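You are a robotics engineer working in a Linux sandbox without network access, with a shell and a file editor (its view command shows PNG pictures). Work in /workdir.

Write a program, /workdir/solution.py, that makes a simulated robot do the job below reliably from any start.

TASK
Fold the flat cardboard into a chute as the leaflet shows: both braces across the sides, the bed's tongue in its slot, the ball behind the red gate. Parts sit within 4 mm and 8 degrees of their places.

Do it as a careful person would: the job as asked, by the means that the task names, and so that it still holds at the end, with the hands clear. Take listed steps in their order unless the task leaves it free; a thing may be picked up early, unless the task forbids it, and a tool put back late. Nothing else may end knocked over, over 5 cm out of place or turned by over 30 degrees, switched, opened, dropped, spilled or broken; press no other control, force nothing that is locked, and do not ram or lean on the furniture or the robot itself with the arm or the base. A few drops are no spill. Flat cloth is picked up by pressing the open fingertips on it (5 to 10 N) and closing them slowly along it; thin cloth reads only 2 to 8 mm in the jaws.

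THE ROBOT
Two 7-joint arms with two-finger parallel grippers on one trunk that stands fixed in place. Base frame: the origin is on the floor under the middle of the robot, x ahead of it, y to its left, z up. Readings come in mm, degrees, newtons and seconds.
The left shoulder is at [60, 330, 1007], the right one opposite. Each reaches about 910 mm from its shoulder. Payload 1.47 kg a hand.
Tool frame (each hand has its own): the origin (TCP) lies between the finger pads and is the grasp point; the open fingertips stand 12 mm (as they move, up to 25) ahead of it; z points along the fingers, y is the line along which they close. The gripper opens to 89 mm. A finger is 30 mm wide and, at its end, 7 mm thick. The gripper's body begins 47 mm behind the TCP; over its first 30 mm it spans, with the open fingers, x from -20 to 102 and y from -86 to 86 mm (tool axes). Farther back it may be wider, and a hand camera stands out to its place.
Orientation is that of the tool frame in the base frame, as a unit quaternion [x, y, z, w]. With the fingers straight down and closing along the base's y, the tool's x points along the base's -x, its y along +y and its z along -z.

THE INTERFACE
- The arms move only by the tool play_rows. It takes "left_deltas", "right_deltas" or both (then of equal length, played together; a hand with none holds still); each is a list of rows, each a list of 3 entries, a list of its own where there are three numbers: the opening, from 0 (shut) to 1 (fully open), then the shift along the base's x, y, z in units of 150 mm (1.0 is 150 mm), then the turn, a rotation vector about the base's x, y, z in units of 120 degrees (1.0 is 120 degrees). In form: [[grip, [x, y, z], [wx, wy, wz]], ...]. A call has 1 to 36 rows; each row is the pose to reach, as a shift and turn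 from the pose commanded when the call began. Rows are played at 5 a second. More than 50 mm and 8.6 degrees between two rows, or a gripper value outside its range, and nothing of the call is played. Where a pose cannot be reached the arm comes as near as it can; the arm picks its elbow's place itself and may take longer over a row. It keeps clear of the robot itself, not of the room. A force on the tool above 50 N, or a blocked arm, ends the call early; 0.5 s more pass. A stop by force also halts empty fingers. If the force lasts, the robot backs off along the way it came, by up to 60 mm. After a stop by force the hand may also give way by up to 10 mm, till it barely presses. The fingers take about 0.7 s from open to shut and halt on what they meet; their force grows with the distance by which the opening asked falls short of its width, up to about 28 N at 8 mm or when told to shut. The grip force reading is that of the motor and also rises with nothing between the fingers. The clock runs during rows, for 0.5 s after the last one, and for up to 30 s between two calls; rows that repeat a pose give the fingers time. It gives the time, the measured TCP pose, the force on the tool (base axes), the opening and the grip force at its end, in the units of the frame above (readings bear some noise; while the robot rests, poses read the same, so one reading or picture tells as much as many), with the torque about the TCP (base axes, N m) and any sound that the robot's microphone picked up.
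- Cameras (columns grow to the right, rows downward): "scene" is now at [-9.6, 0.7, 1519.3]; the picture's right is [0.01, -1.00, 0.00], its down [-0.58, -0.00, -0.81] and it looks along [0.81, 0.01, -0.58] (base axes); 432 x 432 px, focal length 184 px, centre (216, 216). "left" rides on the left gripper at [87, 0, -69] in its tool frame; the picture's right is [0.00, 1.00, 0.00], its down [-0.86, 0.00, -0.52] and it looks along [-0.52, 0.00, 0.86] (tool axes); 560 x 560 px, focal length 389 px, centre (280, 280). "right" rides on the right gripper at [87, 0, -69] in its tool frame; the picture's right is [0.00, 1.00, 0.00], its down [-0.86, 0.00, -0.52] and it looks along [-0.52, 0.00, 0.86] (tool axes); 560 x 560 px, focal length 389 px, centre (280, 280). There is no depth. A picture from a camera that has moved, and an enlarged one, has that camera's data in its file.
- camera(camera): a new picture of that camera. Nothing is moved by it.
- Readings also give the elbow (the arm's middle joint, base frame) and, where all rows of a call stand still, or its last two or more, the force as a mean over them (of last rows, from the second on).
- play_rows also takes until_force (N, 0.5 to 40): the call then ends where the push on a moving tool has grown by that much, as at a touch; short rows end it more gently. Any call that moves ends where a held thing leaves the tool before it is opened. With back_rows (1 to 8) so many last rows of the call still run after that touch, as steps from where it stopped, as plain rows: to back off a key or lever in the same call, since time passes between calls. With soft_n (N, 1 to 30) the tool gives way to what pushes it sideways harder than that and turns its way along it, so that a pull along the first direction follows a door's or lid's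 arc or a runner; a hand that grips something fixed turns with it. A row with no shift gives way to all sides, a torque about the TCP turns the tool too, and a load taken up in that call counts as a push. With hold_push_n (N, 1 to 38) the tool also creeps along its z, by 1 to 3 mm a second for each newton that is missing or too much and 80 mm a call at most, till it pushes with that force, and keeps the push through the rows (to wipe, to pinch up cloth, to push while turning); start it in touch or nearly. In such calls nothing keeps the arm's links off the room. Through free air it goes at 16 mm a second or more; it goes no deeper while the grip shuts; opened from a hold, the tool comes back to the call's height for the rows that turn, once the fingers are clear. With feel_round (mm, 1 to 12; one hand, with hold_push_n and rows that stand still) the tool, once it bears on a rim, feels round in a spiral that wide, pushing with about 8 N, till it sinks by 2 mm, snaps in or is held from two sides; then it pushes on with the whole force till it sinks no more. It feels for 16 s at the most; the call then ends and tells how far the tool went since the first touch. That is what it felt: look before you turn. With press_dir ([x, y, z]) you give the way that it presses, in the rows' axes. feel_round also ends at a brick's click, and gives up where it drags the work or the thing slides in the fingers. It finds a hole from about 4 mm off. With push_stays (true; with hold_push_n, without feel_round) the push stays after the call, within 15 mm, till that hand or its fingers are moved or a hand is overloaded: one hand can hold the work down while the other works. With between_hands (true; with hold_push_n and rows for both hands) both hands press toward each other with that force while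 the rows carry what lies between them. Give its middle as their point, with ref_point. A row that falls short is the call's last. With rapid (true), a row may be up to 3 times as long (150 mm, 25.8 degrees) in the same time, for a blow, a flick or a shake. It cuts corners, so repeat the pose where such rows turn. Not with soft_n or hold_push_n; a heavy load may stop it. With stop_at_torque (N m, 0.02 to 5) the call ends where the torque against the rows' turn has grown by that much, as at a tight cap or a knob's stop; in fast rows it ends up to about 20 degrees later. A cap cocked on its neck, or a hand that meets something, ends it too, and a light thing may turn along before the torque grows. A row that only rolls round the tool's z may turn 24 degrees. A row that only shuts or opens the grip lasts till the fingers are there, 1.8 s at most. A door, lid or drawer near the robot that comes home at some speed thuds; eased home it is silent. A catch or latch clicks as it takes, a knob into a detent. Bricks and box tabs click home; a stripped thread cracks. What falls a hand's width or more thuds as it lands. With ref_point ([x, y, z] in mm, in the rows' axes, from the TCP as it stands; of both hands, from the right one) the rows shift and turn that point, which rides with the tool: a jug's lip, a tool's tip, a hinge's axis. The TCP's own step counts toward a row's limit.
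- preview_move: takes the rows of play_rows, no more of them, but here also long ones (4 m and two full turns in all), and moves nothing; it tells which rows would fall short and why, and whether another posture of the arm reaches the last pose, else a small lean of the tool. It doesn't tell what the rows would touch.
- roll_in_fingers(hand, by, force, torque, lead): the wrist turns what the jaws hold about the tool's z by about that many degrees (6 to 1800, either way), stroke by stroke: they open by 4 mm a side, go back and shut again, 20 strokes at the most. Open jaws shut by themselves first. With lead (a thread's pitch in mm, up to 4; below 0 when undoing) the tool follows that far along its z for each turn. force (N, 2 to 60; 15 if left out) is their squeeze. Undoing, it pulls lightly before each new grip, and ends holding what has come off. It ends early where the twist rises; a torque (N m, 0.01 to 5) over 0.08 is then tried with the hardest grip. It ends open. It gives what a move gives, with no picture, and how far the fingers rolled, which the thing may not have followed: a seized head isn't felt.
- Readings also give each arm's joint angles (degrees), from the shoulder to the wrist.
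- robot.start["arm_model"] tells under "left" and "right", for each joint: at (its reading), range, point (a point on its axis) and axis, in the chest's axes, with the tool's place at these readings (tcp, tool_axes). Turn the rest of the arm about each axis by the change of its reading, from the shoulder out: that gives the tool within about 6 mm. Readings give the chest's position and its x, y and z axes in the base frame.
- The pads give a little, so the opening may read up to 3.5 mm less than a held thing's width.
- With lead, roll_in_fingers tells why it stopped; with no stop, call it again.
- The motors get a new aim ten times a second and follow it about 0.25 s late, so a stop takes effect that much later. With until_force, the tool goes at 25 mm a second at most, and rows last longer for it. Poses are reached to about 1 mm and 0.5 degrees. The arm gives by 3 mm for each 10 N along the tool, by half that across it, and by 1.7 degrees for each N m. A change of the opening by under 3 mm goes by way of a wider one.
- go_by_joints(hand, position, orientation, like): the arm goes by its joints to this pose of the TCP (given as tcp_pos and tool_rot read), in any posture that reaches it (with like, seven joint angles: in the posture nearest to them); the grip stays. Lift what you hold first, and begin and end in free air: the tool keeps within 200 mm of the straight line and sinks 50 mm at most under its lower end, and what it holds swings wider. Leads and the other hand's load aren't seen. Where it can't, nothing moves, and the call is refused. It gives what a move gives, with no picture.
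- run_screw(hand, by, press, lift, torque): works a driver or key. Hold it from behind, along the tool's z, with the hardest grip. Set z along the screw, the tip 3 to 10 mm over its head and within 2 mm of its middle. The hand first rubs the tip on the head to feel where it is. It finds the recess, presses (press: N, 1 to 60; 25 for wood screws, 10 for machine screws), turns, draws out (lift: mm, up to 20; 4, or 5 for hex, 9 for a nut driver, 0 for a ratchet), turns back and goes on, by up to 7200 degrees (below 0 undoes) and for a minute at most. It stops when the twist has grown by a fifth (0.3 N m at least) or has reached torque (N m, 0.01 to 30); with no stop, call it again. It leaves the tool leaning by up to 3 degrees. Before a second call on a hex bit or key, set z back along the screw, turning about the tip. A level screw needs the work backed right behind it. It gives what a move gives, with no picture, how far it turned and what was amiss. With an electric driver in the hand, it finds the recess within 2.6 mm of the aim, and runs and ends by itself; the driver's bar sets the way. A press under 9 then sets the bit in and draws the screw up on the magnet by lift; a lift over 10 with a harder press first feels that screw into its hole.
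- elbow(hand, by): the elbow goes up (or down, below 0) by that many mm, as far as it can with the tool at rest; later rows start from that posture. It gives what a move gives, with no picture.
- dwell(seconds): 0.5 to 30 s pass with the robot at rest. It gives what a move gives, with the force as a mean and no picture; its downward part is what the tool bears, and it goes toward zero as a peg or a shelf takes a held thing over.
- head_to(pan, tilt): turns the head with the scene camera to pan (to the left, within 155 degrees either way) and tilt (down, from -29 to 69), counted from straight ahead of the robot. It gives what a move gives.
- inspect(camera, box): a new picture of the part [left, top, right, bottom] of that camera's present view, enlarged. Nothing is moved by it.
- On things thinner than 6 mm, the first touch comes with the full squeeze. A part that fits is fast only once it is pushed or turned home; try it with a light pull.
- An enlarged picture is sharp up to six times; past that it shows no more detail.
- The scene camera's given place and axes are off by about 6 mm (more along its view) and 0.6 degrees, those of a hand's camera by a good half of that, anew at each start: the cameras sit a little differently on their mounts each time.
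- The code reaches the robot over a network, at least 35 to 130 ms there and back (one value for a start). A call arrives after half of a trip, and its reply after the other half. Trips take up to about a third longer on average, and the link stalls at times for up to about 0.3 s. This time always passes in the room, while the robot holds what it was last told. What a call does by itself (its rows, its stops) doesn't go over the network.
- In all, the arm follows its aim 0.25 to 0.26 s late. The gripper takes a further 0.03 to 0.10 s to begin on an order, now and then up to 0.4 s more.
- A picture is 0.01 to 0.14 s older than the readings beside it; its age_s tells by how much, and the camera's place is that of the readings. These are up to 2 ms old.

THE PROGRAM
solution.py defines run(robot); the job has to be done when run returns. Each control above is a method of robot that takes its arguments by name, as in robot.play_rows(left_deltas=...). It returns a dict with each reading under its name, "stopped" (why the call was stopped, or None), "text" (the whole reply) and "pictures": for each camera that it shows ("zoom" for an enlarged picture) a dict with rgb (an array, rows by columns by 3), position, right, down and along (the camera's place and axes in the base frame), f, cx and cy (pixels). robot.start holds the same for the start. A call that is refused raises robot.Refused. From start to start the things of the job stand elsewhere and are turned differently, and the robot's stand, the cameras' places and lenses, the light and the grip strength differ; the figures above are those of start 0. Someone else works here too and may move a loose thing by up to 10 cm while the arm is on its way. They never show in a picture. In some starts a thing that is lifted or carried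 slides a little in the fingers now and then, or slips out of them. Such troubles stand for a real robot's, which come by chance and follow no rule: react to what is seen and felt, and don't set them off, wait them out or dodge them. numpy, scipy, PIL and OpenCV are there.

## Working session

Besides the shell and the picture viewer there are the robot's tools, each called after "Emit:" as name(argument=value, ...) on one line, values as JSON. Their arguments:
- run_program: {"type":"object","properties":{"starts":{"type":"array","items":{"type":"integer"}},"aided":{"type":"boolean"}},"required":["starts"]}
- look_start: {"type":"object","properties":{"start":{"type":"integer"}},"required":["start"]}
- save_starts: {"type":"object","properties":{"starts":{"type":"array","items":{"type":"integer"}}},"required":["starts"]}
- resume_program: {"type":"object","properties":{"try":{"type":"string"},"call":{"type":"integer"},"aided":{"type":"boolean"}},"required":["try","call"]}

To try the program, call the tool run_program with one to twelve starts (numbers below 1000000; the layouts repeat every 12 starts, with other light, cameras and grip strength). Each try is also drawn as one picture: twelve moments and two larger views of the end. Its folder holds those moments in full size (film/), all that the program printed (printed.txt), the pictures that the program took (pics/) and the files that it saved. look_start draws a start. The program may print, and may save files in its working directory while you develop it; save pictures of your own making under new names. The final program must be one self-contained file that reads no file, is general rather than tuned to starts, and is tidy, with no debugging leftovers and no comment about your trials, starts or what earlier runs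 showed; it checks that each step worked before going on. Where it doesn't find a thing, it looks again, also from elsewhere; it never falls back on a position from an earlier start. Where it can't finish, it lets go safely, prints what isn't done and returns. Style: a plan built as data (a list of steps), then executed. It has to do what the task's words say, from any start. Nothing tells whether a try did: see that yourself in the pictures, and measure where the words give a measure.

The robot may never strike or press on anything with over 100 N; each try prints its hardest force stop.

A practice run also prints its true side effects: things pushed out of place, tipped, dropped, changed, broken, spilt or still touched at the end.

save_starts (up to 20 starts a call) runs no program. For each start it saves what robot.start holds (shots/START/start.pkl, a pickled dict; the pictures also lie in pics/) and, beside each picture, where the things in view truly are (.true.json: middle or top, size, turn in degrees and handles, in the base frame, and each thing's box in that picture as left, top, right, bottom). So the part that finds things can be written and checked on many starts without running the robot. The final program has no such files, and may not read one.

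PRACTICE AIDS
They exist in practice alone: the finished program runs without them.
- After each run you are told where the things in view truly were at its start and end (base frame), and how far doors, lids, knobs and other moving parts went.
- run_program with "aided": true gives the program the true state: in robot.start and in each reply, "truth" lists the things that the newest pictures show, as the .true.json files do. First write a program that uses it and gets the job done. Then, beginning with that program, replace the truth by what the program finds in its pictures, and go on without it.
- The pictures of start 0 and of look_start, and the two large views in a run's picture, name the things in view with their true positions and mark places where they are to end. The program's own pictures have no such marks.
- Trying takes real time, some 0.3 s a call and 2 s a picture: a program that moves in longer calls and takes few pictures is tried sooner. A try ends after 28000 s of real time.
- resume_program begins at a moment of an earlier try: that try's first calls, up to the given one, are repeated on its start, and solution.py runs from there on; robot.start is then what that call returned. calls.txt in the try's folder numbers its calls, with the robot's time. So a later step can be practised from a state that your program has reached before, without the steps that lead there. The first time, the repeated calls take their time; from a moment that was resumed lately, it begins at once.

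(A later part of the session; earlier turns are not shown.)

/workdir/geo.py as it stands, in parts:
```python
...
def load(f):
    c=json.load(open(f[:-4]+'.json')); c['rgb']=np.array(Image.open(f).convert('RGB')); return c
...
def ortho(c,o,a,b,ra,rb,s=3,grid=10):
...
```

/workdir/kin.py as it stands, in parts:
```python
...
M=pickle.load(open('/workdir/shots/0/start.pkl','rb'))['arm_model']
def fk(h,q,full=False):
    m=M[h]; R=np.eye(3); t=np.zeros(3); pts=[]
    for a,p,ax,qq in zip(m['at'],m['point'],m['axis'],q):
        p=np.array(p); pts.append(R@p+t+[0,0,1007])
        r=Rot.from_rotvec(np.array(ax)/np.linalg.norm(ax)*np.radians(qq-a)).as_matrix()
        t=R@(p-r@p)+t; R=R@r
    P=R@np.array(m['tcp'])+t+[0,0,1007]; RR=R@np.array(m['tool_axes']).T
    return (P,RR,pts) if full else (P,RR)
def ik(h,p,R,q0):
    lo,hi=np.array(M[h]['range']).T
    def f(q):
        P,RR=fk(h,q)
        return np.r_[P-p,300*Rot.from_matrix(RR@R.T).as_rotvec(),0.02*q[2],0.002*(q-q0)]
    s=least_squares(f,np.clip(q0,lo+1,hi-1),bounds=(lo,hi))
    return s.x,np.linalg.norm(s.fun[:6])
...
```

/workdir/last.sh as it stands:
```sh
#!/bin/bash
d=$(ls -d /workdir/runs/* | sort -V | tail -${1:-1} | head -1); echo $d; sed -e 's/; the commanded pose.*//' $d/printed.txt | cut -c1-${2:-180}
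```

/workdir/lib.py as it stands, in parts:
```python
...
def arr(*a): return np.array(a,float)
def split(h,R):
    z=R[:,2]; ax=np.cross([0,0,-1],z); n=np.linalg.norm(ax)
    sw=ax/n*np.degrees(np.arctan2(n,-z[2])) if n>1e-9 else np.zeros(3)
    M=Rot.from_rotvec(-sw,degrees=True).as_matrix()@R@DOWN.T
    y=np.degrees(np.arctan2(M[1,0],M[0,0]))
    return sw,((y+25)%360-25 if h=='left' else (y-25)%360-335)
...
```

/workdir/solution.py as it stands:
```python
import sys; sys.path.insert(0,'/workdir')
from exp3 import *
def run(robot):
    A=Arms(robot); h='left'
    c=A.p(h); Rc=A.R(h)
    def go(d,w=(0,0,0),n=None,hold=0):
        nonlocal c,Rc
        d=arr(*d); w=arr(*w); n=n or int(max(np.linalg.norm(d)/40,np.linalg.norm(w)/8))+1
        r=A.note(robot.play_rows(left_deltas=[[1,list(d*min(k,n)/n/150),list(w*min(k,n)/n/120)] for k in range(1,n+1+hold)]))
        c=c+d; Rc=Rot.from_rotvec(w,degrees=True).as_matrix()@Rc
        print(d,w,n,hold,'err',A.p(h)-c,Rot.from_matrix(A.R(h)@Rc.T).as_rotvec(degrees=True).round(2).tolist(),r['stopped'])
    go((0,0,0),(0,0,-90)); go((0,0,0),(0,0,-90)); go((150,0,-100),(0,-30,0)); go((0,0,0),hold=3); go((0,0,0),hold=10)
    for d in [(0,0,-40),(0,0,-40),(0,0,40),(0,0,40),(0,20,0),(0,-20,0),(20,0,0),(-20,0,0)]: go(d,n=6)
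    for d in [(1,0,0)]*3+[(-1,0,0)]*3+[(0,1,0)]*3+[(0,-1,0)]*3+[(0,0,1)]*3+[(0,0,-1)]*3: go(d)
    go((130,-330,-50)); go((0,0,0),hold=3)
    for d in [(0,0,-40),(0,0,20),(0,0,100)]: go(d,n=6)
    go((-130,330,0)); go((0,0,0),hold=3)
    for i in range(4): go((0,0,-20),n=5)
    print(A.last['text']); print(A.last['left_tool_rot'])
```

Emit:
run_program(starts=[4])

```text
start 4: the program ran to its end; ended at 46 s after 42 calls; force stops 0; side effects: none; picture: runs/027_start4/film.png
truly, at the start (base frame, mm): fold-up chute middle [558.0, 240.0, 741.0], turned -93.0 degrees; tall brace middle [611.0, -71.0, 785.0], turned -3.0 degrees; low brace middle [620.0, -1.0, 767.0], turned -3.0 degrees; red gate middle [490.0, 6.0, 784.0], turned -3.0 degrees; orange ball middle [491.0, -64.0, 771.0], turned -93.0 degrees; small parts board middle [553.0, -33.0, 751.0], turned -93.0 degrees; yellow towel middle [525.0, -311.0, 768.0]; fold-up chute near side middle [490.0, 269.0, 741.0], turned to 0.0 degrees (shut 90.0, open 0.0); fold-up chute far side middle [629.0, 261.0, 741.0], turned to 0.0 degrees (shut 90.0, open 0.0); fold-up chute back wall middle [568.0, 413.0, 741.0], turned to -0.0 degrees (shut 90.0, open 0.0)
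truly, at the end (base frame, mm): fold-up chute middle [558.0, 240.0, 741.0], turned -93.0 degrees; tall brace middle [611.0, -71.0, 785.0], turned -3.0 degrees; low brace middle [620.0, -1.0, 767.0], turned -3.0 degrees; red gate middle [490.0, 6.0, 784.0], turned -3.0 degrees; orange ball middle [491.0, -64.0, 771.0], turned -93.0 degrees; small parts board middle [553.0, -33.0, 751.0], turned -93.0 degrees; yellow towel middle [525.0, -311.0, 768.0]; fold-up chute near side middle [490.0, 269.0, 741.0], turned to 0.0 degrees (shut 90.0, open 0.0); fold-up chute back wall middle [568.0, 413.0, 741.0], turned to -0.0 degrees (shut 90.0, open 0.0)
truly, parts that move: fold-up chute near side turns from 90 (shut) to 0 (open) degrees: 0 at the start, 0 to 0 on the way, 0 at the end; fold-up chute far side turns from 90 (shut) to 0 (open) degrees: 0 at the start, 0 to 0 on the way, 0 at the end; fold-up chute back wall turns from 90 (shut) to 0 (open) degrees: -0 at the start, -0 to -0 on the way, -0 at the end
.36, 87.07] None
[ 0. -1.  0.] [0. 0. 0.] 1 0 err [-164.1  -20.1  136.5] [-23.46, 23.36, 87.07] None
[0. 0. 1.] [0. 0. 0.] 1 0 err [-164.   -20.1  136.6] [-23.46, 23.36, 87.07] None
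[0. 0. 1.] [0. 0. 0.] 1 0 err [-164.   -19.9  136.5] [-23.46, 23.36, 87.07] None
[0. 0. 1.] [0. 0. 0.] 1 0 err [-164.1  -20.2  136.4] [-23.46, 23.36, 87.07] None
[ 0.  0. -1.] [0. 0. 0.] 1 0 err [-164.2  -20.1  136.5] [-23.46, 23.36, 87.07] None
[ 0.  0. -1.] [0. 0. 0.] 1 0 err [-164.   -20.1  136.5] [-23.46, 23.36, 87.07] None
[ 0.  0. -1.] [0. 0. 0.] 1 0 err [-164.   -19.9  136.5] [-23.46, 23.36, 87.07] None
[ 130. -330.  -50.] [0. 0. 0.] 9 0 err [-257.2  217.2  172.5] [-23.22, 23.48, 87.15] None
[0. 0. 0.] [0. 0. 0.] 1 3 err [-256.6  217.4  171.8] [-23.26, 23.46, 87.3] None
[  0.   0. -40.] [0. 0. 0.] 6 0 err [-257.4  217.4  172.5] [-23.26, 23.46, 87.3] None
[ 0.  0. 20.] [0. 0. 0.] 6 0 err [-257.5  217.2  171.9] [-23.26, 23.71, 87.32] None
[  0.   0. 100.] [0. 0. 0.] 6 0 err [-257.8  217.4   96.5] [-23.39, 23.59, 87.28] None
[-130.  330.    0.] [0. 0. 0.] 9 0 err [-216.2  111.4   97.2] [-23.39, 23.59, 87.28] None
[0. 0. 0.] [0. 0. 0.] 1 3 err [-216.3  111.3   97.2] [-23.26, 23.46, 87.3] None
[  0.   0. -20.] [0. 0. 0.] 5 0 err [-216.1  111.9   96.7] [-23.26, 23.46, 87.3] None
[  0.   0. -20.] [0. 0. 0.] 5 0 err [-216.1  111.6  116.7] [-23.26, 23.46, 87.3] None
[  0.   0. -20.] [0. 0. 0.] 5 0 err [-216.   111.5  131.1] [-23.26, 23.46, 87.3] None
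[  0.   0. -20.] [0. 0. 0.] 5 0 err [-216.   111.5  151.2] [-23.26, 23.46, 87.3] None
time: 46.5
left_tcp_pos: [325.3, 358.8, 1079.3]
left_tool_rot: [0.71, 0.704, 0.001, -0.001]
left_wrist_force: [-0.5, 0.5, 0.6]
left_ft_torque: [0.0, -0.01, -0.05]
left_width: 88.7
left_gripper_force: 0.1
left_joint angles: [135.9, -102.8, -17.2, 119.7, -46.9, 156.9, -175.2]
left_elbow: [282.4, 524.2, 990.8]
left hand out of reach, approached as far as the arm can: row 1 (row 1: the arm would meet the robot's body; short by 4.0 mm and 0.0 degrees)
right_tcp_pos: [443.1, -134.0, 1050.1]
right_tool_rot: [0.0, 1.0, 0.0, 0.0]
right_wrist_force: [0.6, -0.4, 0.9]
right_ft_torque: [0.0, 0.02, 0.0]
right_width: 88.9
right_gripper_force: 0.0
right_joint angles: [55.6, -10.7, -26.0, 113.5, -4.8, 76.2, -148.8]
right_elbow: [74.8, -350.9, 1305.6]
left joints allow a turn about the tool's z of: [0.0, -360.0]
chest position: [0.1, -0.0, 1007.1]
chest axes: [[1.0, 0.0, 0.0], [0.0, 1.0, 0.0], [0.0, 0.0, 1.0]]
head pan, tilt: [9.1, 46.2]
[0.71, 0.704, 0.001, -0.001]
```

```bash
cd /workdir; ./last.sh | head -24
```

```text
/workdir/runs/027_start4
[0. 0. 0.] [  0.   0. -90.] 12 0 err [ 0.5 -0.6 -1.3] [-0.16, -0.0, -0.08] None
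[0. 0. 0.] [  0.   0. -90.] 12 0 err [ 0.2 -0.5  0.1] [-0.13, -0.25, 89.35] None
[ 150.    0. -100.] [  0. -30.   0.] 5 0 err [-149.9   -0.3  100. ] [-23.46, 23.36, 87.07] None
[0. 0. 0.] [0. 0. 0.] 1 3 err [-149.8   -0.3  100.1] [-23.46, 23.36, 87.07] None
[0. 0. 0.] [0. 0. 0.] 1 10 err [-149.8   -0.3  100.1] [-23.46, 23.36, 87.07] None
[  0.   0. -40.] [0. 0. 0.] 6 0 err [-149.9   -0.1  133.1] [-23.47, 23.48, 87.08] None
[  0.   0. -40.] [0. 0. 0.] 6 0 err [-150.3   -0.2  166.7] [-23.46, 23.36, 87.07] None
[ 0.  0. 40.] [0. 0. 0.] 6 0 err [-150.5   -0.1  166.4] [-23.47, 23.48, 87.08] None
[ 0.  0. 40.] [0. 0. 0.] 6 0 err [-150.5   -0.1  136.5] [-23.47, 23.48, 87.08] None
[ 0. 20.  0.] [0. 0. 0.] 6 0 err [-150.5  -20.1  136.4] [-23.46, 23.36, 87.07] None
[  0. -20.   0.] [0. 0. 0.] 6 0 err [-151.1  -20.1  136.5] [-23.46, 23.36, 87.07] None
[20.  0.  0.] [0. 0. 0.] 6 0 err [-164.4  -19.6  136.4] [-23.47, 23.48, 87.08] None
[-20.   0.   0.] [0. 0. 0.] 6 0 err [-164.3  -19.4  136.5] [-23.47, 23.48, 87.08] None
[1. 0. 0.] [0. 0. 0.] 1 0 err [-164.   -19.4  136.7] [-23.46, 23.36, 87.07] None
[1. 0. 0.] [0. 0. 0.] 1 0 err [-164.2  -19.2  136.4] [-23.46, 23.36, 87.07] None
[1. 0. 0.] [0. 0. 0.] 1 0 err [-163.7  -20.   136.4] [-23.46, 23.36, 87.07] None
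[-1.  0.  0.] [0. 0. 0.] 1 0 err [-163.9  -20.2  136.4] [-23.46, 23.36, 87.07] None
[-1.  0.  0.] [0. 0. 0.] 1 0 err [-164.   -20.1  136.4] [-23.46, 23.36, 87.07] None
[-1.  0.  0.] [0. 0. 0.] 1 0 err [-164.3  -19.4  136.7] [-23.47, 23.48, 87.08] None
[0. 1. 0.] [0. 0. 0.] 1 0 err [-164.3  -19.6  136.8] [-23.46, 23.36, 87.07] None
[0. 1. 0.] [0. 0. 0.] 1 0 err [-164.3  -19.3  136.5] [-23.46, 23.36, 87.07] None
[0. 1. 0.] [0. 0. 0.] 1 0 err [-164.3  -20.3  136.4] [-23.46, 23.36, 87.07] None
[ 0. -1.  0.] [0. 0. 0.] 1 0 err [-164.3  -19.3  136.5] [-23.46, 23.36, 87.07] None
```

```bash
cd /workdir; sed -i 's/go((0,0,0),(0,0,-90)); go((0,0,0),(0,0,-90));/go((0,0,0),(0,0,90)); go((0,0,0),(0,0,90));/; /print(A.last/d' solution.py
```

```text
(no output)
```

Emit:
run_program(starts=[4], aided=true)

```text
start 4: the program ran to its end; ended at 59 s after 42 calls; force stops 0; side effects: none; picture: runs/028_start4/film.png
truly, at the start (base frame, mm): fold-up chute middle [558.0, 240.0, 741.0], turned -93.0 degrees; tall brace middle [611.0, -71.0, 785.0], turned -3.0 degrees; low brace middle [620.0, -1.0, 767.0], turned -3.0 degrees; red gate middle [490.0, 6.0, 784.0], turned -3.0 degrees; orange ball middle [491.0, -64.0, 771.0], turned -93.0 degrees; small parts board middle [553.0, -33.0, 751.0], turned -93.0 degrees; yellow towel middle [525.0, -311.0, 768.0]; fold-up chute near side middle [490.0, 269.0, 741.0], turned to 0.0 degrees (shut 90.0, open 0.0); fold-up chute far side middle [629.0, 261.0, 741.0], turned to 0.0 degrees (shut 90.0, open 0.0); fold-up chute back wall middle [568.0, 413.0, 741.0], turned to -0.0 degrees (shut 90.0, open 0.0)
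truly, at the end (base frame, mm): fold-up chute middle [558.0, 240.0, 741.0], turned -93.0 degrees; tall brace middle [611.0, -71.0, 785.0], turned -3.0 degrees; low brace middle [620.0, -1.0, 767.0], turned -3.0 degrees; red gate middle [490.0, 6.0, 784.0], turned -3.0 degrees; orange ball middle [491.0, -64.0, 771.0], turned -93.0 degrees; fold-up chute near side middle [490.0, 269.0, 741.0], turned to 0.0 degrees (shut 90.0, open 0.0); fold-up chute far side middle [629.0, 261.0, 741.0], turned to 0.0 degrees (shut 90.0, open 0.0); fold-up chute back wall middle [568.0, 413.0, 741.0], turned to -0.0 degrees (shut 90.0, open 0.0); chute leaflet middle [863.0, 252.0, 873.0], turned -81.0 degrees; small parts board middle [553.0, -33.0, 751.0], turned -93.0 degrees; yellow towel middle [525.0, -311.0, 768.0]; fold-up chute long bed middle [578.0, 583.0, 741.0], turned to 0.0 degrees (shut 109.0, open 0.0)
truly, parts that move: fold-up chute near side turns from 90 (shut) to 0 (open) degrees: 0 at the start, 0 to 0 on the way, 0 at the end; fold-up chute far side turns from 90 (shut) to 0 (open) degrees: 0 at the start, 0 to 0 on the way, 0 at the end; fold-up chute back wall turns from 90 (shut) to 0 (open) degrees: -0 at the start, -0 to -0 on the way, -0 at the end; fold-up chute long bed turns from 109 (shut) to 0 (open) degrees: 0 at the start, 0 to 0 on the way, 0 at the end
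28, -0.02, 0.16] None
[ 0. 20.  0.] [0. 0. 0.] 6 0 err [-0.6  0.8  0.4] [-0.31, 0.09, 0.27] None
[  0. -20.   0.] [0. 0. 0.] 6 0 err [0.1 0.4 0.3] [-0.28, -0.02, 0.16] None
[20.  0.  0.] [0. 0. 0.] 6 0 err [0.4 0.4 0.1] [-0.28, 0.09, 0.16] None
[-20.   0.   0.] [0. 0. 0.] 6 0 err [-0.4  0.2 -0.2] [-0.28, -0.02, 0.16] None
[1. 0. 0.] [0. 0. 0.] 1 0 err [-0.2  0.5 -0.1] [-0.28, 0.09, 0.16] None
[1. 0. 0.] [0. 0. 0.] 1 0 err [-0.3  0.5 -0.3] [-0.28, 0.09, 0.16] None
[1. 0. 0.] [0. 0. 0.] 1 0 err [-0.1 -0.2 -0.4] [-0.28, 0.09, 0.16] None
[-1.  0.  0.] [0. 0. 0.] 1 0 err [-0.2 -0.5 -0.1] [-0.28, 0.09, 0.16] None
[-1.  0.  0.] [0. 0. 0.] 1 0 err [-0.1 -0.5 -0.1] [-0.28, -0.02, 0.16] None
[-1.  0.  0.] [0. 0. 0.] 1 0 err [-0.6  0.3  0. ] [-0.28, 0.09, 0.16] None
[0. 1. 0.] [0. 0. 0.] 1 0 err [-0.5  0.4  0. ] [-0.28, 0.09, 0.16] None
[0. 1. 0.] [0. 0. 0.] 1 0 err [ 0.4  0.6 -0.1] [-0.28, -0.02, 0.16] None
[0. 1. 0.] [0. 0. 0.] 1 0 err [ 0.4 -0.5 -0.2] [-0.28, 0.09, 0.16] None
[ 0. -1.  0.] [0. 0. 0.] 1 0 err [ 0.4  0.5 -0.2] [-0.28, 0.09, 0.16] None
[ 0. -1.  0.] [0. 0. 0.] 1 0 err [0.5 0.  0.1] [-0.28, -0.02, 0.16] None
[ 0. -1.  0.] [0. 0. 0.] 1 0 err [-0.5 -0.2 -0.2] [-0.28, 0.09, 0.16] None
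[0. 0. 1.] [0. 0. 0.] 1 0 err [ 0.8 -0.3  0.2] [-0.28, -0.02, 0.16] None
[0. 0. 1.] [0. 0. 0.] 1 0 err [-0.4 -0.3 -0.3] [-0.28, 0.09, 0.16] None
[0. 0. 1.] [0. 0. 0.] 1 0 err [ 0.7  0.3 -0.1] [-0.28, 0.09, 0.16] None
[ 0.  0. -1.] [0. 0. 0.] 1 0 err [-0.5 -0.2 -0.4] [-0.28, 0.09, 0.16] None
[ 0.  0. -1.] [0. 0. 0.] 1 0 err [-0.6 -0.4 -0.3] [-0.28, 0.09, 0.16] None
[ 0.  0. -1.] [0. 0. 0.] 1 0 err [-0.7  0.  -0.4] [-0.28, 0.09, 0.16] None
[ 130. -330.  -50.] [0. 0. 0.] 9 0 err [-0.2 -0.2  1.7] [-0.28, 0.09, 0.16] None
[0. 0. 0.] [0. 0. 0.] 1 3 err [-0.3 -0.2  0.5] [-0.28, 0.09, 0.16] None
[  0.   0. -40.] [0. 0. 0.] 6 0 err [ 0.  -0.2  0.4] [-0.28, -0.02, 0.16] None
[ 0.  0. 20.] [0. 0. 0.] 6 0 err [-0.2 -0.5  0.5] [-0.28, -0.02, 0.16] None
[  0.   0. 100.] [0. 0. 0.] 6 0 err [ 0.  -0.3  0.1] [-0.28, 0.09, 0.16] None
[-130.  330.    0.] [0. 0. 0.] 9 0 err [-1.1  0.1 -0.2] [-0.39, -0.02, 0.13] None
[0. 0. 0.] [0. 0. 0.] 1 3 err [-0.5 -0.3  0.3] [-0.28, 0.09, 0.16] None
[  0.   0. -20.] [0. 0. 0.] 5 0 err [-0.4 -0.8 -0.6] [-0.28, 0.09, 0.16] None
[  0.   0. -20.] [0. 0. 0.] 5 0 err [-0.3 -0.3  0.4] [-0.28, 0.09, 0.16] None
[  0.   0. -20.] [0. 0. 0.] 5 0 err [-0.1  0.1 -0.2] [-0.28, 0.09, 0.16] None
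[  0.   0. -20.] [0. 0. 0.] 5 0 err [ 0.3 -0.1  0.1] [-0.17, 0.09, 0.19] None
```

```bash
cd /workdir; ./last.sh | head -20
```

```text
/workdir/runs/028_start4
[0. 0. 0.] [ 0.  0. 90.] 12 0 err [0.2 0.2 0. ] [0.0, 0.0, 0.32] None
[0. 0. 0.] [ 0.  0. 90.] 12 0 err [ 0.3  0.3 -0.3] [-0.11, 0.11, 0.11] None
[ 150.    0. -100.] [  0. -30.   0.] 5 0 err [-0.2  0.5  0.8] [-0.28, 0.2, 0.16] None
[0. 0. 0.] [0. 0. 0.] 1 3 err [-0.2  0.6  0.9] [-0.28, -0.02, 0.16] None
[0. 0. 0.] [0. 0. 0.] 1 10 err [-0.2  0.6  0.9] [-0.28, 0.09, 0.16] None
[  0.   0. -40.] [0. 0. 0.] 6 0 err [-0.1  0.3  0.4] [-0.28, -0.02, 0.16] None
[  0.   0. -40.] [0. 0. 0.] 6 0 err [-0.3  0.1  0.5] [-0.28, 0.09, 0.16] None
[ 0.  0. 40.] [0. 0. 0.] 6 0 err [-0.3  0.   0.2] [-0.28, -0.02, 0.16] None
[ 0.  0. 40.] [0. 0. 0.] 6 0 err [ 0.2  0.1 -0.1] [-0.28, -0.02, 0.16] None
[ 0. 20.  0.] [0. 0. 0.] 6 0 err [-0.6  0.8  0.4] [-0.31, 0.09, 0.27] None
[  0. -20.   0.] [0. 0. 0.] 6 0 err [0.1 0.4 0.3] [-0.28, -0.02, 0.16] None
[20.  0.  0.] [0. 0. 0.] 6 0 err [0.4 0.4 0.1] [-0.28, 0.09, 0.16] None
[-20.   0.   0.] [0. 0. 0.] 6 0 err [-0.4  0.2 -0.2] [-0.28, -0.02, 0.16] None
[1. 0. 0.] [0. 0. 0.] 1 0 err [-0.2  0.5 -0.1] [-0.28, 0.09, 0.16] None
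[1. 0. 0.] [0. 0. 0.] 1 0 err [-0.3  0.5 -0.3] [-0.28, 0.09, 0.16] None
[1. 0. 0.] [0. 0. 0.] 1 0 err [-0.1 -0.2 -0.4] [-0.28, 0.09, 0.16] None
[-1.  0.  0.] [0. 0. 0.] 1 0 err [-0.2 -0.5 -0.1] [-0.28, 0.09, 0.16] None
[-1.  0.  0.] [0. 0. 0.] 1 0 err [-0.1 -0.5 -0.1] [-0.28, -0.02, 0.16] None
[-1.  0.  0.] [0. 0. 0.] 1 0 err [-0.6  0.3  0. ] [-0.28, 0.09, 0.16] None
```

View /workdir/runs/026_start4/film.png

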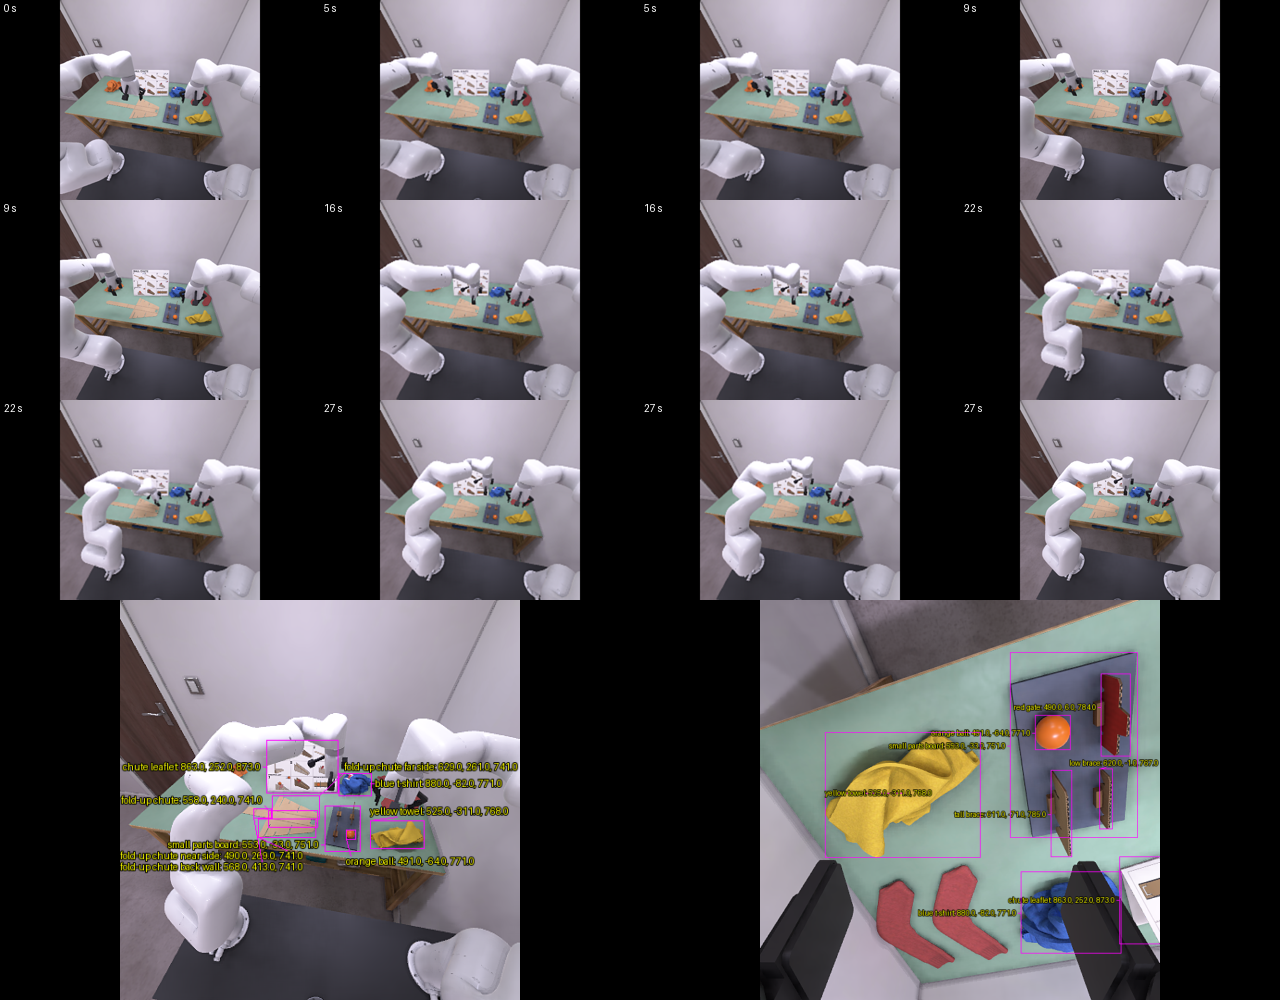

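```bash
cd /workdir; cat > k2.py <<'E'
from kin import *
from lib import *
np.set_printoptions(precision=0,suppress=True)
for h in ('left','right'):
    print(h,M[h]['at'],M[h]['range'],M[h]['axis'])
    q=np.array(M[h]['at'],float); p,R=fk(h,q)
    q7=q.copy(); q7[6]+=10; print(split(h,R)[1],split(h,fk(h,q7)[1])[1])
for i in range(12):
    s=pickle.load(open(f'shots/{i}/start.pkl','rb')); print(i,s['left_joint angles'],s['right_joint angles'],s['right_elbow'],s['right_tool_rot'],s['left_tool_rot'])
E
python3 k2.py
```

```text
left [38.01, -19.74, -15.89, 128.5, -5.63, 70.63, -155.12] [[-175.0, 175.0], [-116.0, 118.0], [-175.0, 175.0], [-3.0, 181.0], [-175.0, 175.0], [-95.0, 178.0], [-175.0, 175.0]] [[0.0, 0.0, -1.0], [0.6158, 0.7879, 0.0], [0.2661, -0.208, -0.9412], [0.3893, 0.9165, -0.0925], [-0.8558, 0.3969, 0.3318], [0.4208, 0.9072, 0.0], [0.0, -0.0001, 1.0]]
0.0 10.0
right [27.23, -5.2, 2.64, 113.56, 0.25, 71.63, -150.22] [[-175.0, 175.0], [-116.0, 118.0], [-175.0, 175.0], [-3.0, 181.0], [-175.0, 175.0], [-95.0, 178.0], [-175.0, 175.0]] [[0.0, 0.0, 1.0], [-0.4575, 0.8892, 0.0], [-0.0805, -0.0414, 0.9959], [-0.4979, 0.8673, -0.0042], [0.8237, 0.4714, -0.3151], [-0.4967, 0.8679, -0.0001], [0.0001, 0.0, -1.0]]
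0.0 -10.0
0 [38.0, -19.7, -15.9, 128.5, -5.6, 70.6, -155.1] [27.2, -5.2, 2.6, 113.6, 0.2, 71.6, -150.2] [84.0, -318.0, 1304.4] [0.0, 1.0, 0.0, 0.0] [0.0, 1.0, 0.0, 0.0]
1 [40.3, -12.2, -13.3, 115.2, -2.9, 76.7, -152.1] [69.7, -28.1, -48.5, 127.5, -21.6, 73.1, -148.7] [61.9, -443.5, 1283.3] [0.0, 1.0, 0.0, 0.0] [0.0, 1.0, 0.0, 0.0]
2 [40.4, -11.4, -13.0, 115.5, -2.6, 75.7, -151.7] [84.3, -25.7, -49.8, 117.4, -19.7, 80.4, -139.1] [92.5, -429.9, 1284.1] [0.001, 1.0, 0.0, 0.001] [0.0, 1.0, 0.0, 0.0]
3 [38.9, -20.8, -16.5, 125.4, -6.0, 74.8, -155.0] [83.2, -20.7, -51.4, 122.6, -16.9, 71.4, -140.9] [91.3, -406.5, 1293.9] [0.0, 1.0, 0.0, 0.0] [0.0, 1.0, 0.0, 0.0]
4 [43.4, -29.3, -22.2, 123.8, -10.7, 83.8, -155.0] [55.6, -10.7, -26.0, 113.5, -4.8, 76.2, -148.8] [72.8, -349.9, 1304.3] [0.0, 1.0, 0.0, 0.0] [0.0, 1.0, 0.0, 0.0]
5 [39.4, -15.9, -14.2, 117.6, -3.9, 77.8, -153.5] [56.7, -18.1, -28.6, 114.7, -8.6, 81.4, -149.4] [56.0, -382.7, 1302.8] [0.0, 1.0, 0.0, 0.0] [0.0, 1.0, 0.0, 0.0]
6 [39.0, -16.7, -14.8, 123.6, -4.4, 72.6, -153.9] [54.2, -24.2, -29.6, 126.5, -12.1, 75.1, -150.0] [33.6, -410.0, 1291.8] [0.0, 1.0, 0.0, 0.0] [0.0, 1.0, 0.0, 0.0]
7 [102.5, -32.9, -73.6, 117.4, -32.5, 75.5, -139.1] [82.6, -23.9, -49.5, 119.5, -18.4, 77.3, -140.2] [84.4, -423.5, 1290.5] [0.0, 1.0, 0.0, 0.0] [0.0, 1.0, 0.0, 0.0]
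8 [84.6, -33.4, -62.8, 124.0, -30.5, 75.0, -145.1] [62.3, -21.8, -35.3, 125.2, -13.0, 73.3, -147.2] [55.4, -402.3, 1293.2] [0.0, 1.0, 0.0, 0.0] [0.0, 1.0, 0.0, 0.001]
9 [29.0, -1.6, 3.7, 107.1, 0.1, 74.5, -147.4] [-66.0, -38.5, 55.9, 128.4, 31.9, 77.7, 155.6] [38.4, -165.3, 1253.8] [0.0, 1.0, 0.0, 0.0] [0.0, 1.0, 0.0, 0.0]
10 [85.2, -29.8, -53.8, 112.1, -23.6, 86.9, -143.2] [54.1, -9.3, -36.6, 119.8, -6.0, 67.7, -159.9] [80.7, -351.0, 1302.8] [0.0, 1.0, 0.0, 0.0] [0.0, 1.0, 0.0, 0.0]
11 [38.2, -20.0, -15.3, 121.4, -5.3, 77.9, -155.1] [60.7, -23.2, -22.1, 119.2, -8.6, 82.6, -138.6] [42.3, -403.9, 1291.8] [0.0, 1.0, 0.0, 0.0] [0.0, 1.0, 0.0, 0.0]
```

```bash
cd /workdir; cat > o2.py <<'E'
from geo import *
from lib import *
ims=[]
for i in range(12):
    c=load(f'shots/{i}/pics/000_scene.png')
    im=ortho(c,arr(0,0,0),arr(0,-1,0),arr(1,0,0),(0,1000),(-100,1100),s=0.33,grid=0)
    im=np.clip(im*1.6,0,255).astype(np.uint8)
    for y in range(300,1000,100): cv2.line(im,(int(y*.33),0),(int(y*.33),400),(255,255,0) if y==500 else (0,200,255),1)
    cv2.line(im,(0,int(1100*.33)),(330,int(1100*.33)),(255,0,0),1)
    cv2.putText(im,str(i),(5,20),0,0.7,(255,255,0))
    ims.append(im)
Image.fromarray(np.vstack([np.hstack(ims[:6]),np.hstack(ims[6:])])).save('m.png')
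E
python3 o2.py
```

```text
(no output)
```

View /workdir/m.png

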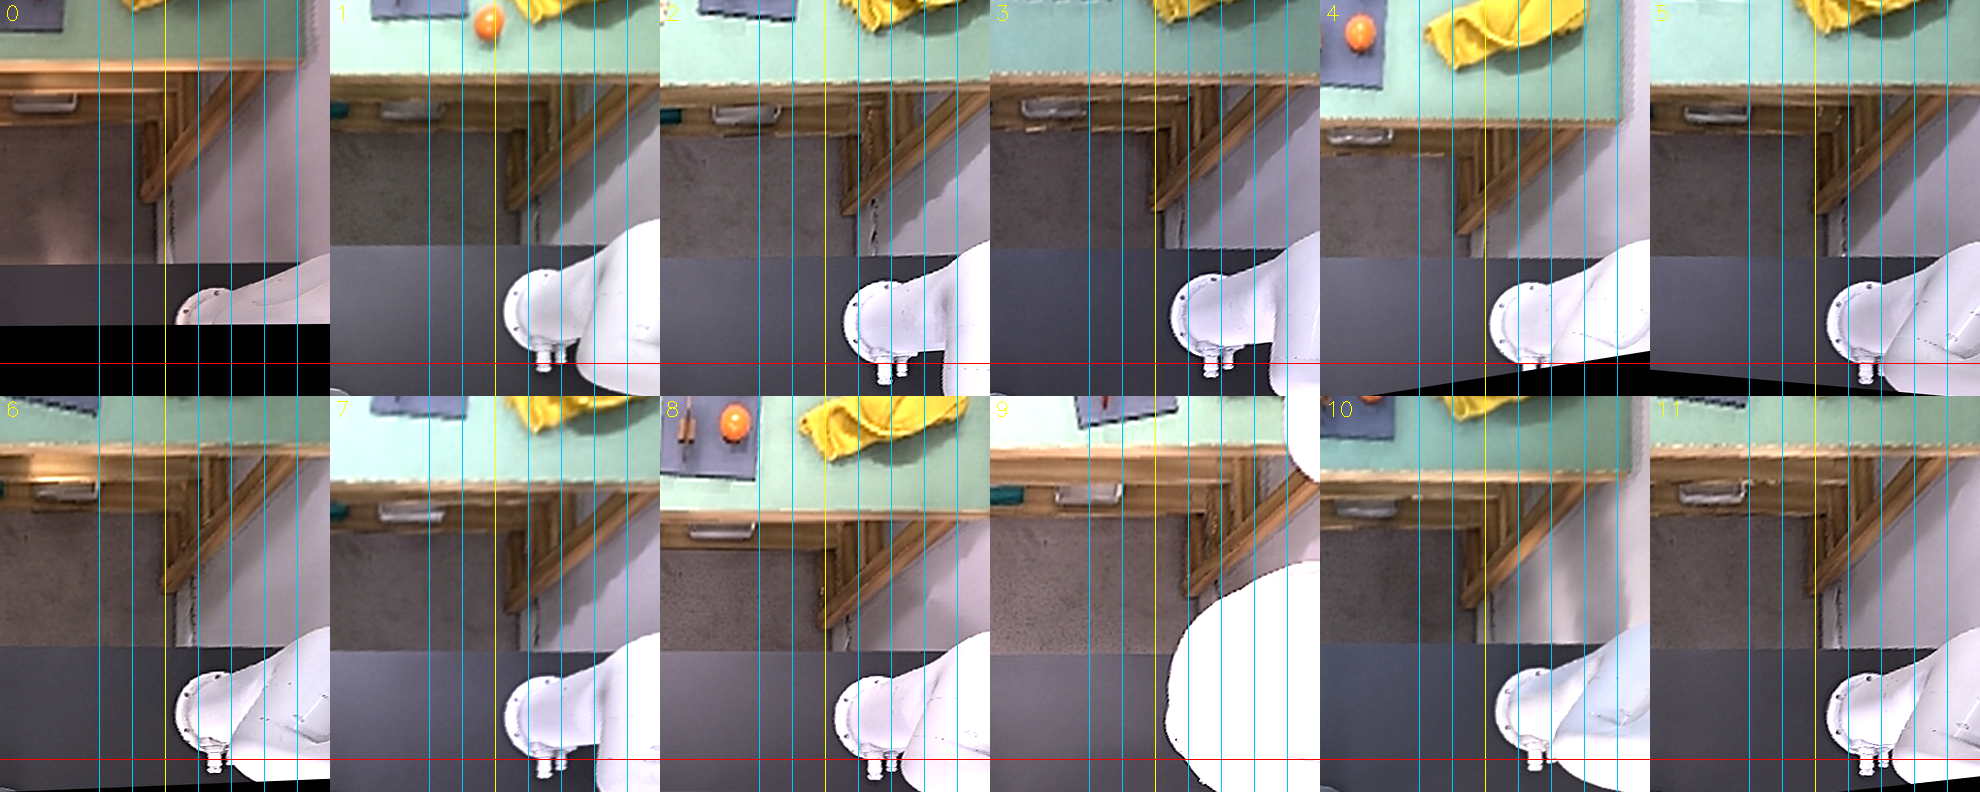

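```bash
cd /workdir; cat > k3.py <<'E'
from kin import *
from lib import *
np.set_printoptions(precision=0,suppress=True)
for h,p,R,q0 in [('right',[350,-290,1080],Rz(-90)@DOWN,[5,-30,0,130,0,80,-80]),('right',[540,0,960],Rx(45)@Rz(-90)@DOWN,[35,0,0,110,0,80,-80]),('right',[550,100,770],Rx(45)@Rz(-90)@DOWN,[35,0,0,110,0,80,-80]),
   ('left',[480,250,1060],Rz(180)@DOWN,[10,0,0,110,0,80,0]),('left',[520,400,1060],Rz(270)@DOWN,[10,0,0,110,0,80,90]),('left',[490,300,825],Ry(-35)@Rz(180)@DOWN,[10,0,0,110,0,80,0]),
   ('left',[420,300,825],Ry(-35)@Rz(180)@DOWN,[10,0,0,110,0,80,0]),('left',[330,240,765],Rz(180)@DOWN,[10,0,0,110,0,80,0])]:
    q,e=ik(h,np.array(p),R,np.array(q0,float)); print(h,p,q,round(e,1),fk(h,q,True)[2][3])
E
python3 k3.py
cat > lib2.py <<'E'
import numpy as np, math
from scipy.spatial.transform import Rotation as Rot
np.set_printoptions(precision=1,suppress=True,linewidth=200)
DOWN=Rot.from_quat([0,1,0,0]).as_matrix()
def arr(*a): return np.array(a,float)
def rot(ax,a): return Rot.from_rotvec(np.array(ax,float)/np.linalg.norm(ax)*a,degrees=True).as_matrix()
def Rx(a): return rot((1,0,0),a)
def Ry(a): return rot((0,1,0),a)
def Rz(a): return rot((0,0,1),a)
def tiplen(w): return np.interp(w,[0,20,45,66,78,88.7],[24.4,24.8,23.0,19.8,16.8,12.5])
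class World:
    def __init__(s,robot):
        s.r=robot; s.last=robot.start; s.T={}; s.note(robot.start)
        s.L=Arm(s,'left'); s.R=Arm(s,'right')
    def note(s,r):
        if 'left_tcp_pos' in r: s.last=r
        for t in r.get('truth',[]): s.T[t['name']]=t
        return r
    def cam(s,c): return s.note(s.r.camera(camera=c))['pictures'][c]
    def dwell(s,t): s.note(s.r.dwell(seconds=t))
    def look(s,t,c='left',parts=()):
        s.cam(c); T=s.T; k=T['fold-up chute']; a=s.L
        print('%-9s'%t,'L',a.at,a.F,a.width,'elb',int(s.last['left_elbow'][2]),'|',k['centre'],k['yaw'],k['tilt'],[T[n]['now'] for n in ('fold-up chute '+x for x in('near side','far side','back wall','long bed')) if n in T],*[(T[p]['centre'],T[p]['yaw'],T[p]['tilt']) for p in parts if p in T])
    def frame(s):
        T=s.T; c=T['fold-up chute']; o=np.array(c['centre'],float)
        d=o-T['fold-up chute back wall']['pivot']; y=np.degrees(np.arctan2(d[1],d[0]))
        y=np.clip(y,c['yaw']-.5,c['yaw']+.5); o[2]=740; C=Rz(y)
        return o,C,lambda u,v,z:o+C@arr(u,v,z)
class Arm:
    def __init__(s,w,h): s.w,s.h=w,h; s.sync(); s.g=s.width
    @property
    def at(s): return np.array(s.w.last[s.h+'_tcp_pos'],float)
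    @property
    def F(s): return np.array(s.w.last[s.h+'_wrist_force'],float)
    @property
    def width(s): return s.w.last[s.h+'_width']
    def sync(s): s.p=s.at; s.R=Rot.from_quat(s.w.last[s.h+'_tool_rot']).as_matrix()
    def play(s,poses,**kw):
        while poses:
            c,poses=poses[:36],poses[36:]
            rows=[[float(np.clip(g/88.7,0,1)),list((p-s.p)/150),list(Rot.from_matrix(R@s.R.T).as_rotvec(degrees=True)/120)] for p,R,g in c]
            r=s.w.note(s.w.r.play_rows(**{s.h+'_deltas':rows},**kw)); s.p,s.R,s.g=c[-1]
            short='out of reach' in r['text']
            for l in r['text'].split('\n'):
                if 'reach' in l or 'sound' in l or 'heard' in l: print('  !',l)
            if r['stopped'] or short or 'hold_push_n' in kw: s.sync()
            if r['stopped'] or short:
                if 'as much as was asked' not in (r['stopped'] or ''): print('  STOP',r['stopped'])
                return r['stopped'] or 'short'
    def path(s,way,step=40,turn=8,hold=0,**kw):
        p,R,g=s.p,s.R,s.g; out=[]
        for w in way:
            w=list(w)+[None]*3
            p1=p if w[0] is None else np.array(w[0],float); R1=R if w[1] is None else w[1]; g1=g if w[2] is None else w[2]
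            rv=Rot.from_matrix(R1@R.T).as_rotvec()
            n=max(1,math.ceil(max(np.linalg.norm(p1-p)/step,np.degrees(np.linalg.norm(rv))/turn)))
            out+=[(p+(p1-p)*i/n,Rot.from_rotvec(rv*i/n).as_matrix()@R,g+(g1-g)*i/n) for i in range(1,n+1)]
            p,R,g=p1,R1,g1
        return s.play(out+out[-1:]*hold,**kw)
    def move(s,p=None,R=None,g=None,**kw): return s.path([(p,R,g)],**kw)
    def shift(s,d,**kw): return s.move(s.p+d,**kw)
    def joints(s,p,R,like):
        r=s.w.note(s.w.r.go_by_joints(hand=s.h,position=list(map(float,p)),orientation=list(Rot.from_matrix(R).as_quat()),like=like))
        s.p,s.R=np.array(p,float),R
        print('joints',s.h,s.w.last[s.h+'_joint angles'],s.w.last[s.h+'_elbow'],s.at-p,r['stopped'])
E
cat > exp4.py <<'E'
from lib2 import *
def park(A): A.R.joints(arr(350,-290,1080),Rz(-90)@DOWN,[8,-30,0,132,0,80,-82])
def ready(A): A.R.joints(arr(500,-20,980),Rx(45)@Rz(-90)@DOWN,[18,-10,0,125,-45,75,-55])
def over(A,x=0,y=0,z=1000,yaw=180):
    c=A.T['fold-up chute']['centre']
    A.L.move(arr(c[0]+x,c[1]+y,z),Rz(yaw)@DOWN); A.look('over')
def pinch_strip(A,u0=-160,high=60):
    o,C,W=A.frame(); L=A.L; R=C@DOWN; t=tiplen(66)
    L.path([(W(u0,0,high),R,66),(W(u0,0,t+6),R)])
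    L.move(W(u0,0,t-6),until_force=3)
    L.shift([0,0,tiplen(52)-t-0.3],g=55,hold=1)
    L.move(g=47,hold=2); print('pinch',L.at,L.F,L.width)
def hold(A,u,v,F=22,pitch=45):
    o,C,W=A.frame(); H=A.R
    Rh=C@Ry(pitch)@DOWN; off=Rh@arr(-13,0,24.4)
    H.path([(W(u,v,110)-off,Rh,0),(W(u,v,10)-off,Rh)])
    H.move(W(u,v,-6)-off,Rh,until_force=5)
    H.move(hold=4,hold_push_n=F,press_dir=[0,0,-1],push_stays=True); print('hold',H.at,H.F,A.last['right_elbow'])
def unhold(A):
    A.R.sync(); A.R.shift([0,0,15],step=8); A.R.sync(); A.R.shift([0,-80,130])
def pick(A,name,tilt,v,dz,c=15):
    b=A.T[name]; B=Rz(b['yaw']); top=arr(*b['centre'][:2],b['foot_top_z'][1]); L=A.L
    R=B@Ry(-tilt)@Rz(180)@DOWN; p=top+B@arr(v,0,-dz)-R@arr(c,0,24.4)
    L.path([(p+[0,0,110],R,30)]); A.cam('left')
    L.path([(p+[0,0,40],),(p,)],step=15); A.look('at',parts=[name])
    L.move(g=0,hold=3); A.look('gripped',parts=[name])
    rel=(R.T@(top-p),R.T@B)
    L.move(p+[0,0,16],step=4); A.look('lifting',parts=[name])
    L.move(p+[0,0,150]); A.look('lifted',parts=[name])
    return rel
def insert(A,name,rel,u,top0,top1):
    o,C,W=A.frame(); L=A.L
    R=C@Rz(90)@rel[1].T; tcp=lambda z:W(u,0,z)-R@rel[0]
    L.path([(tcp(top0+40),R),(tcp(top0),R)]); A.look('over',parts=[name])
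    for z in np.linspace(top0,top1,4)[1:]:
        r=L.move(tcp(z),step=6,until_force=6); A.look('in %d'%z,parts=[name])
        if r: break
    L.move(g=20,hold=2); L.shift(-L.R[:,2]*120); A.look('left it',parts=[name])
def lift_strip(A,d=200,a1=85):
    o,C,W=A.frame(); L=A.L
    pinch_strip(A,u0=-215-d,high=250)
    p0,R0,g=L.p,L.R,L.g; V=C[:,1]; H1=W(-130,0,1.5)
    pose=lambda a:(H1+rot(V,a)@(p0-H1),rot(V,a)@R0,g)
    L.play([pose(a) for a in np.linspace(0,45,12)[1:]]); A.look('45')
    L.play([pose(a) for a in np.linspace(45,a1,12)[1:]]); A.look('up'); A.look('up','scene')
    A.dwell(8); L.move(g=70,hold=3); A.look('let go'); A.look('let go','scene')
    L.path([(L.p+[0,0,120],),(W(-400,0,420),R0)]); A.look('rest'); A.cam('scene')
E
cat > solution.py <<'E'
import sys; sys.path.insert(0,'/workdir')
from exp4 import *
def run(robot):
    A=World(robot); L,H=A.L,A.R
    L.shift([0,0,80])
    H.move(H.p+H.R[:,2]*3,g=72,hold=1); H.shift(-H.R[:,2]*120); park(A)
    A.cam('scene'); over(A,0,-150); over(A,0,100)
    rel=pick(A,'low brace',22,-32,15)
    L.move(arr(520,250,1000)); A.cam('left')
    insert(A,'low brace',rel,10,115,30)
    over(A,0,100); over(A,0,350,yaw=270)
    ready(A); hold(A,75,0)
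    lift_strip(A)
E
```

```text
right [350, -290, 1080] [  8. -36.   0. 130.   0.  86. -82.] 0.0 [ -69. -348. 1274.]
right [540, 0, 960] [  23.   13.   -0.  113.   57.   51. -104.] 0.0 [ 166. -286. 1281.]
right [550, 100, 770] [  33.   42.    0.   99.   77.   37. -120.] 0.0 [ 256. -200. 1190.]
left [480, 250, 1060] [ 11. -10.   0. 112.   0.  78.  11.] 0.0 [  60.  330. 1305.]
left [520, 400, 1060] [ -8.  -3.  -0. 105.  -0.  78.  81.] 0.0 [  98.  336. 1302.]
left [490, 300, 825] [ 10.   3.  -0. 162.  16. -21.  -7.] 0.0 [ 129.  318. 1296.]
left [420, 300, 825] [ 14.  -7.   0. 175.  20. -24.  -7.] 0.0 [  77.  326. 1304.]
left [330, 240, 765] [ 18.  -7.   0. 167.   0.  21.  18.] 0.0 [  74.  325. 1304.]
```

Emit:
resume_program(try="024_start11", call=110, aided=true)

```text
start 11: the program crashed; ended at 175 s after 9 calls; force stops 0; side effects: none; picture: runs/029_start11/film.png
truly, at the start (base frame, mm): fold-up chute middle [716.0, 161.0, 741.0], turned -91.0 degrees; tall brace middle [726.0, -132.0, 785.0], turned -8.0 degrees; low brace middle [741.0, -63.0, 767.0], turned -8.0 degrees; red gate middle [613.0, -45.0, 784.0], turned -8.0 degrees; orange ball middle [608.0, -115.0, 771.0], turned -98.0 degrees; fold-up chute near side middle [647.0, 187.0, 741.0], turned to 0.0 degrees (shut 90.0, open 0.0)
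truly, at the end (base frame, mm): fold-up chute middle [552.0, 203.0, 741.0], turned -89.0 degrees; tall brace middle [551.0, 303.0, 776.0], turned 0.0 degrees; orange ball middle [607.0, -114.0, 771.0], turned -99.0 degrees; fold-up chute far side middle [580.0, 228.0, 783.0], turned to 88.9 degrees (shut 90.0, open 0.0); fold-up chute near side middle [523.0, 227.0, 783.0], turned to 88.7 degrees (shut 90.0, open 0.0); fold-up chute back wall middle [550.0, 376.0, 741.0], turned to 0.0 degrees (shut 90.0, open 0.0); fold-up chute long bed middle [547.0, 546.0, 741.0], turned to -0.0 degrees (shut 109.0, open 0.0); yellow towel middle [625.0, -361.0, 768.0]
truly, parts that move: fold-up chute near side turns from 90 (shut) to 0 (open) degrees: 0 at the start, 0 to 91 on the way, 88.7 at the end; fold-up chute far side turns from 90 (shut) to 0 (open) degrees: 89.8 at the start, 88.9 to 89.8 on the way, 88.9 at the end; fold-up chute back wall turns from 90 (shut) to 0 (open) degrees: 0 at the start, 0 to 0 on the way, 0 at the end; fold-up chute long bed turns from 109 (shut) to 0 (open) degrees: -0 at the start, -0 to -0 on the way, -0 at the end
joints right [9.3, -36.2, -1.2, 130.3, -0.6, 85.8, -81.5] [-67.5, -351.7, 1274.7] [ 0.1 -0.6  0.1] None
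over      L [ 553.2   52.4 1000.1] [0.2 0.4 0.1] 19.8 elb 1263 | [552.0, 203.0, 741.0] -89.0 0 [88.7, 88.9, 0.0, -0.0]
over      L [552. 301. 998.] [0.3 0.1 0.1] 19.8 elb 1295 | [552.0, 203.0, 741.0] -89.0 0 [88.7, 88.9, 0.0, -0.0]
Traceback (most recent call last):
  File "solution.py", line 8, in run
    rel=pick(A,'low brace',22,-32,15)
  File "/workdir/exp4.py", line 22, in pick
    b=A.T[name]; B=Rz(b['yaw']); top=arr(*b['centre'][:2],b['foot_top_z'][1]); L=A.L
      ~~~^^^^^^
KeyError: 'low brace'
```

```bash
/workdir/last.sh 1 220 | head -16
```

```text
/workdir/runs/029_start11
joints right [9.3, -36.2, -1.2, 130.3, -0.6, 85.8, -81.5] [-67.5, -351.7, 1274.7] [ 0.1 -0.6  0.1] None
over      L [ 553.2   52.4 1000.1] [0.2 0.4 0.1] 19.8 elb 1263 | [552.0, 203.0, 741.0] -89.0 0 [88.7, 88.9, 0.0, -0.0]
over      L [552. 301. 998.] [0.3 0.1 0.1] 19.8 elb 1295 | [552.0, 203.0, 741.0] -89.0 0 [88.7, 88.9, 0.0, -0.0]
Traceback (most recent call last):
  File "solution.py", line 8, in run
    rel=pick(A,'low brace',22,-32,15)
  File "/workdir/exp4.py", line 22, in pick
    b=A.T[name]; B=Rz(b['yaw']); top=arr(*b['centre'][:2],b['foot_top_z'][1]); L=A.L
      ~~~^^^^^^
KeyError: 'low brace'
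```

```bash
cd /workdir; sed -i "s/A.cam('scene'); over(A,0,-150); over(A,0,100)/L.move(arr(600,-50,1000),Ry(-22)@Rz(180)@DOWN); A.cam('left')/" solution.py; sed -i 's/\[18,-10,0,125,-45,75,-55\]/[23,10,0,115,57,51,-104]/' exp4.py
```

```text
(no output)
```

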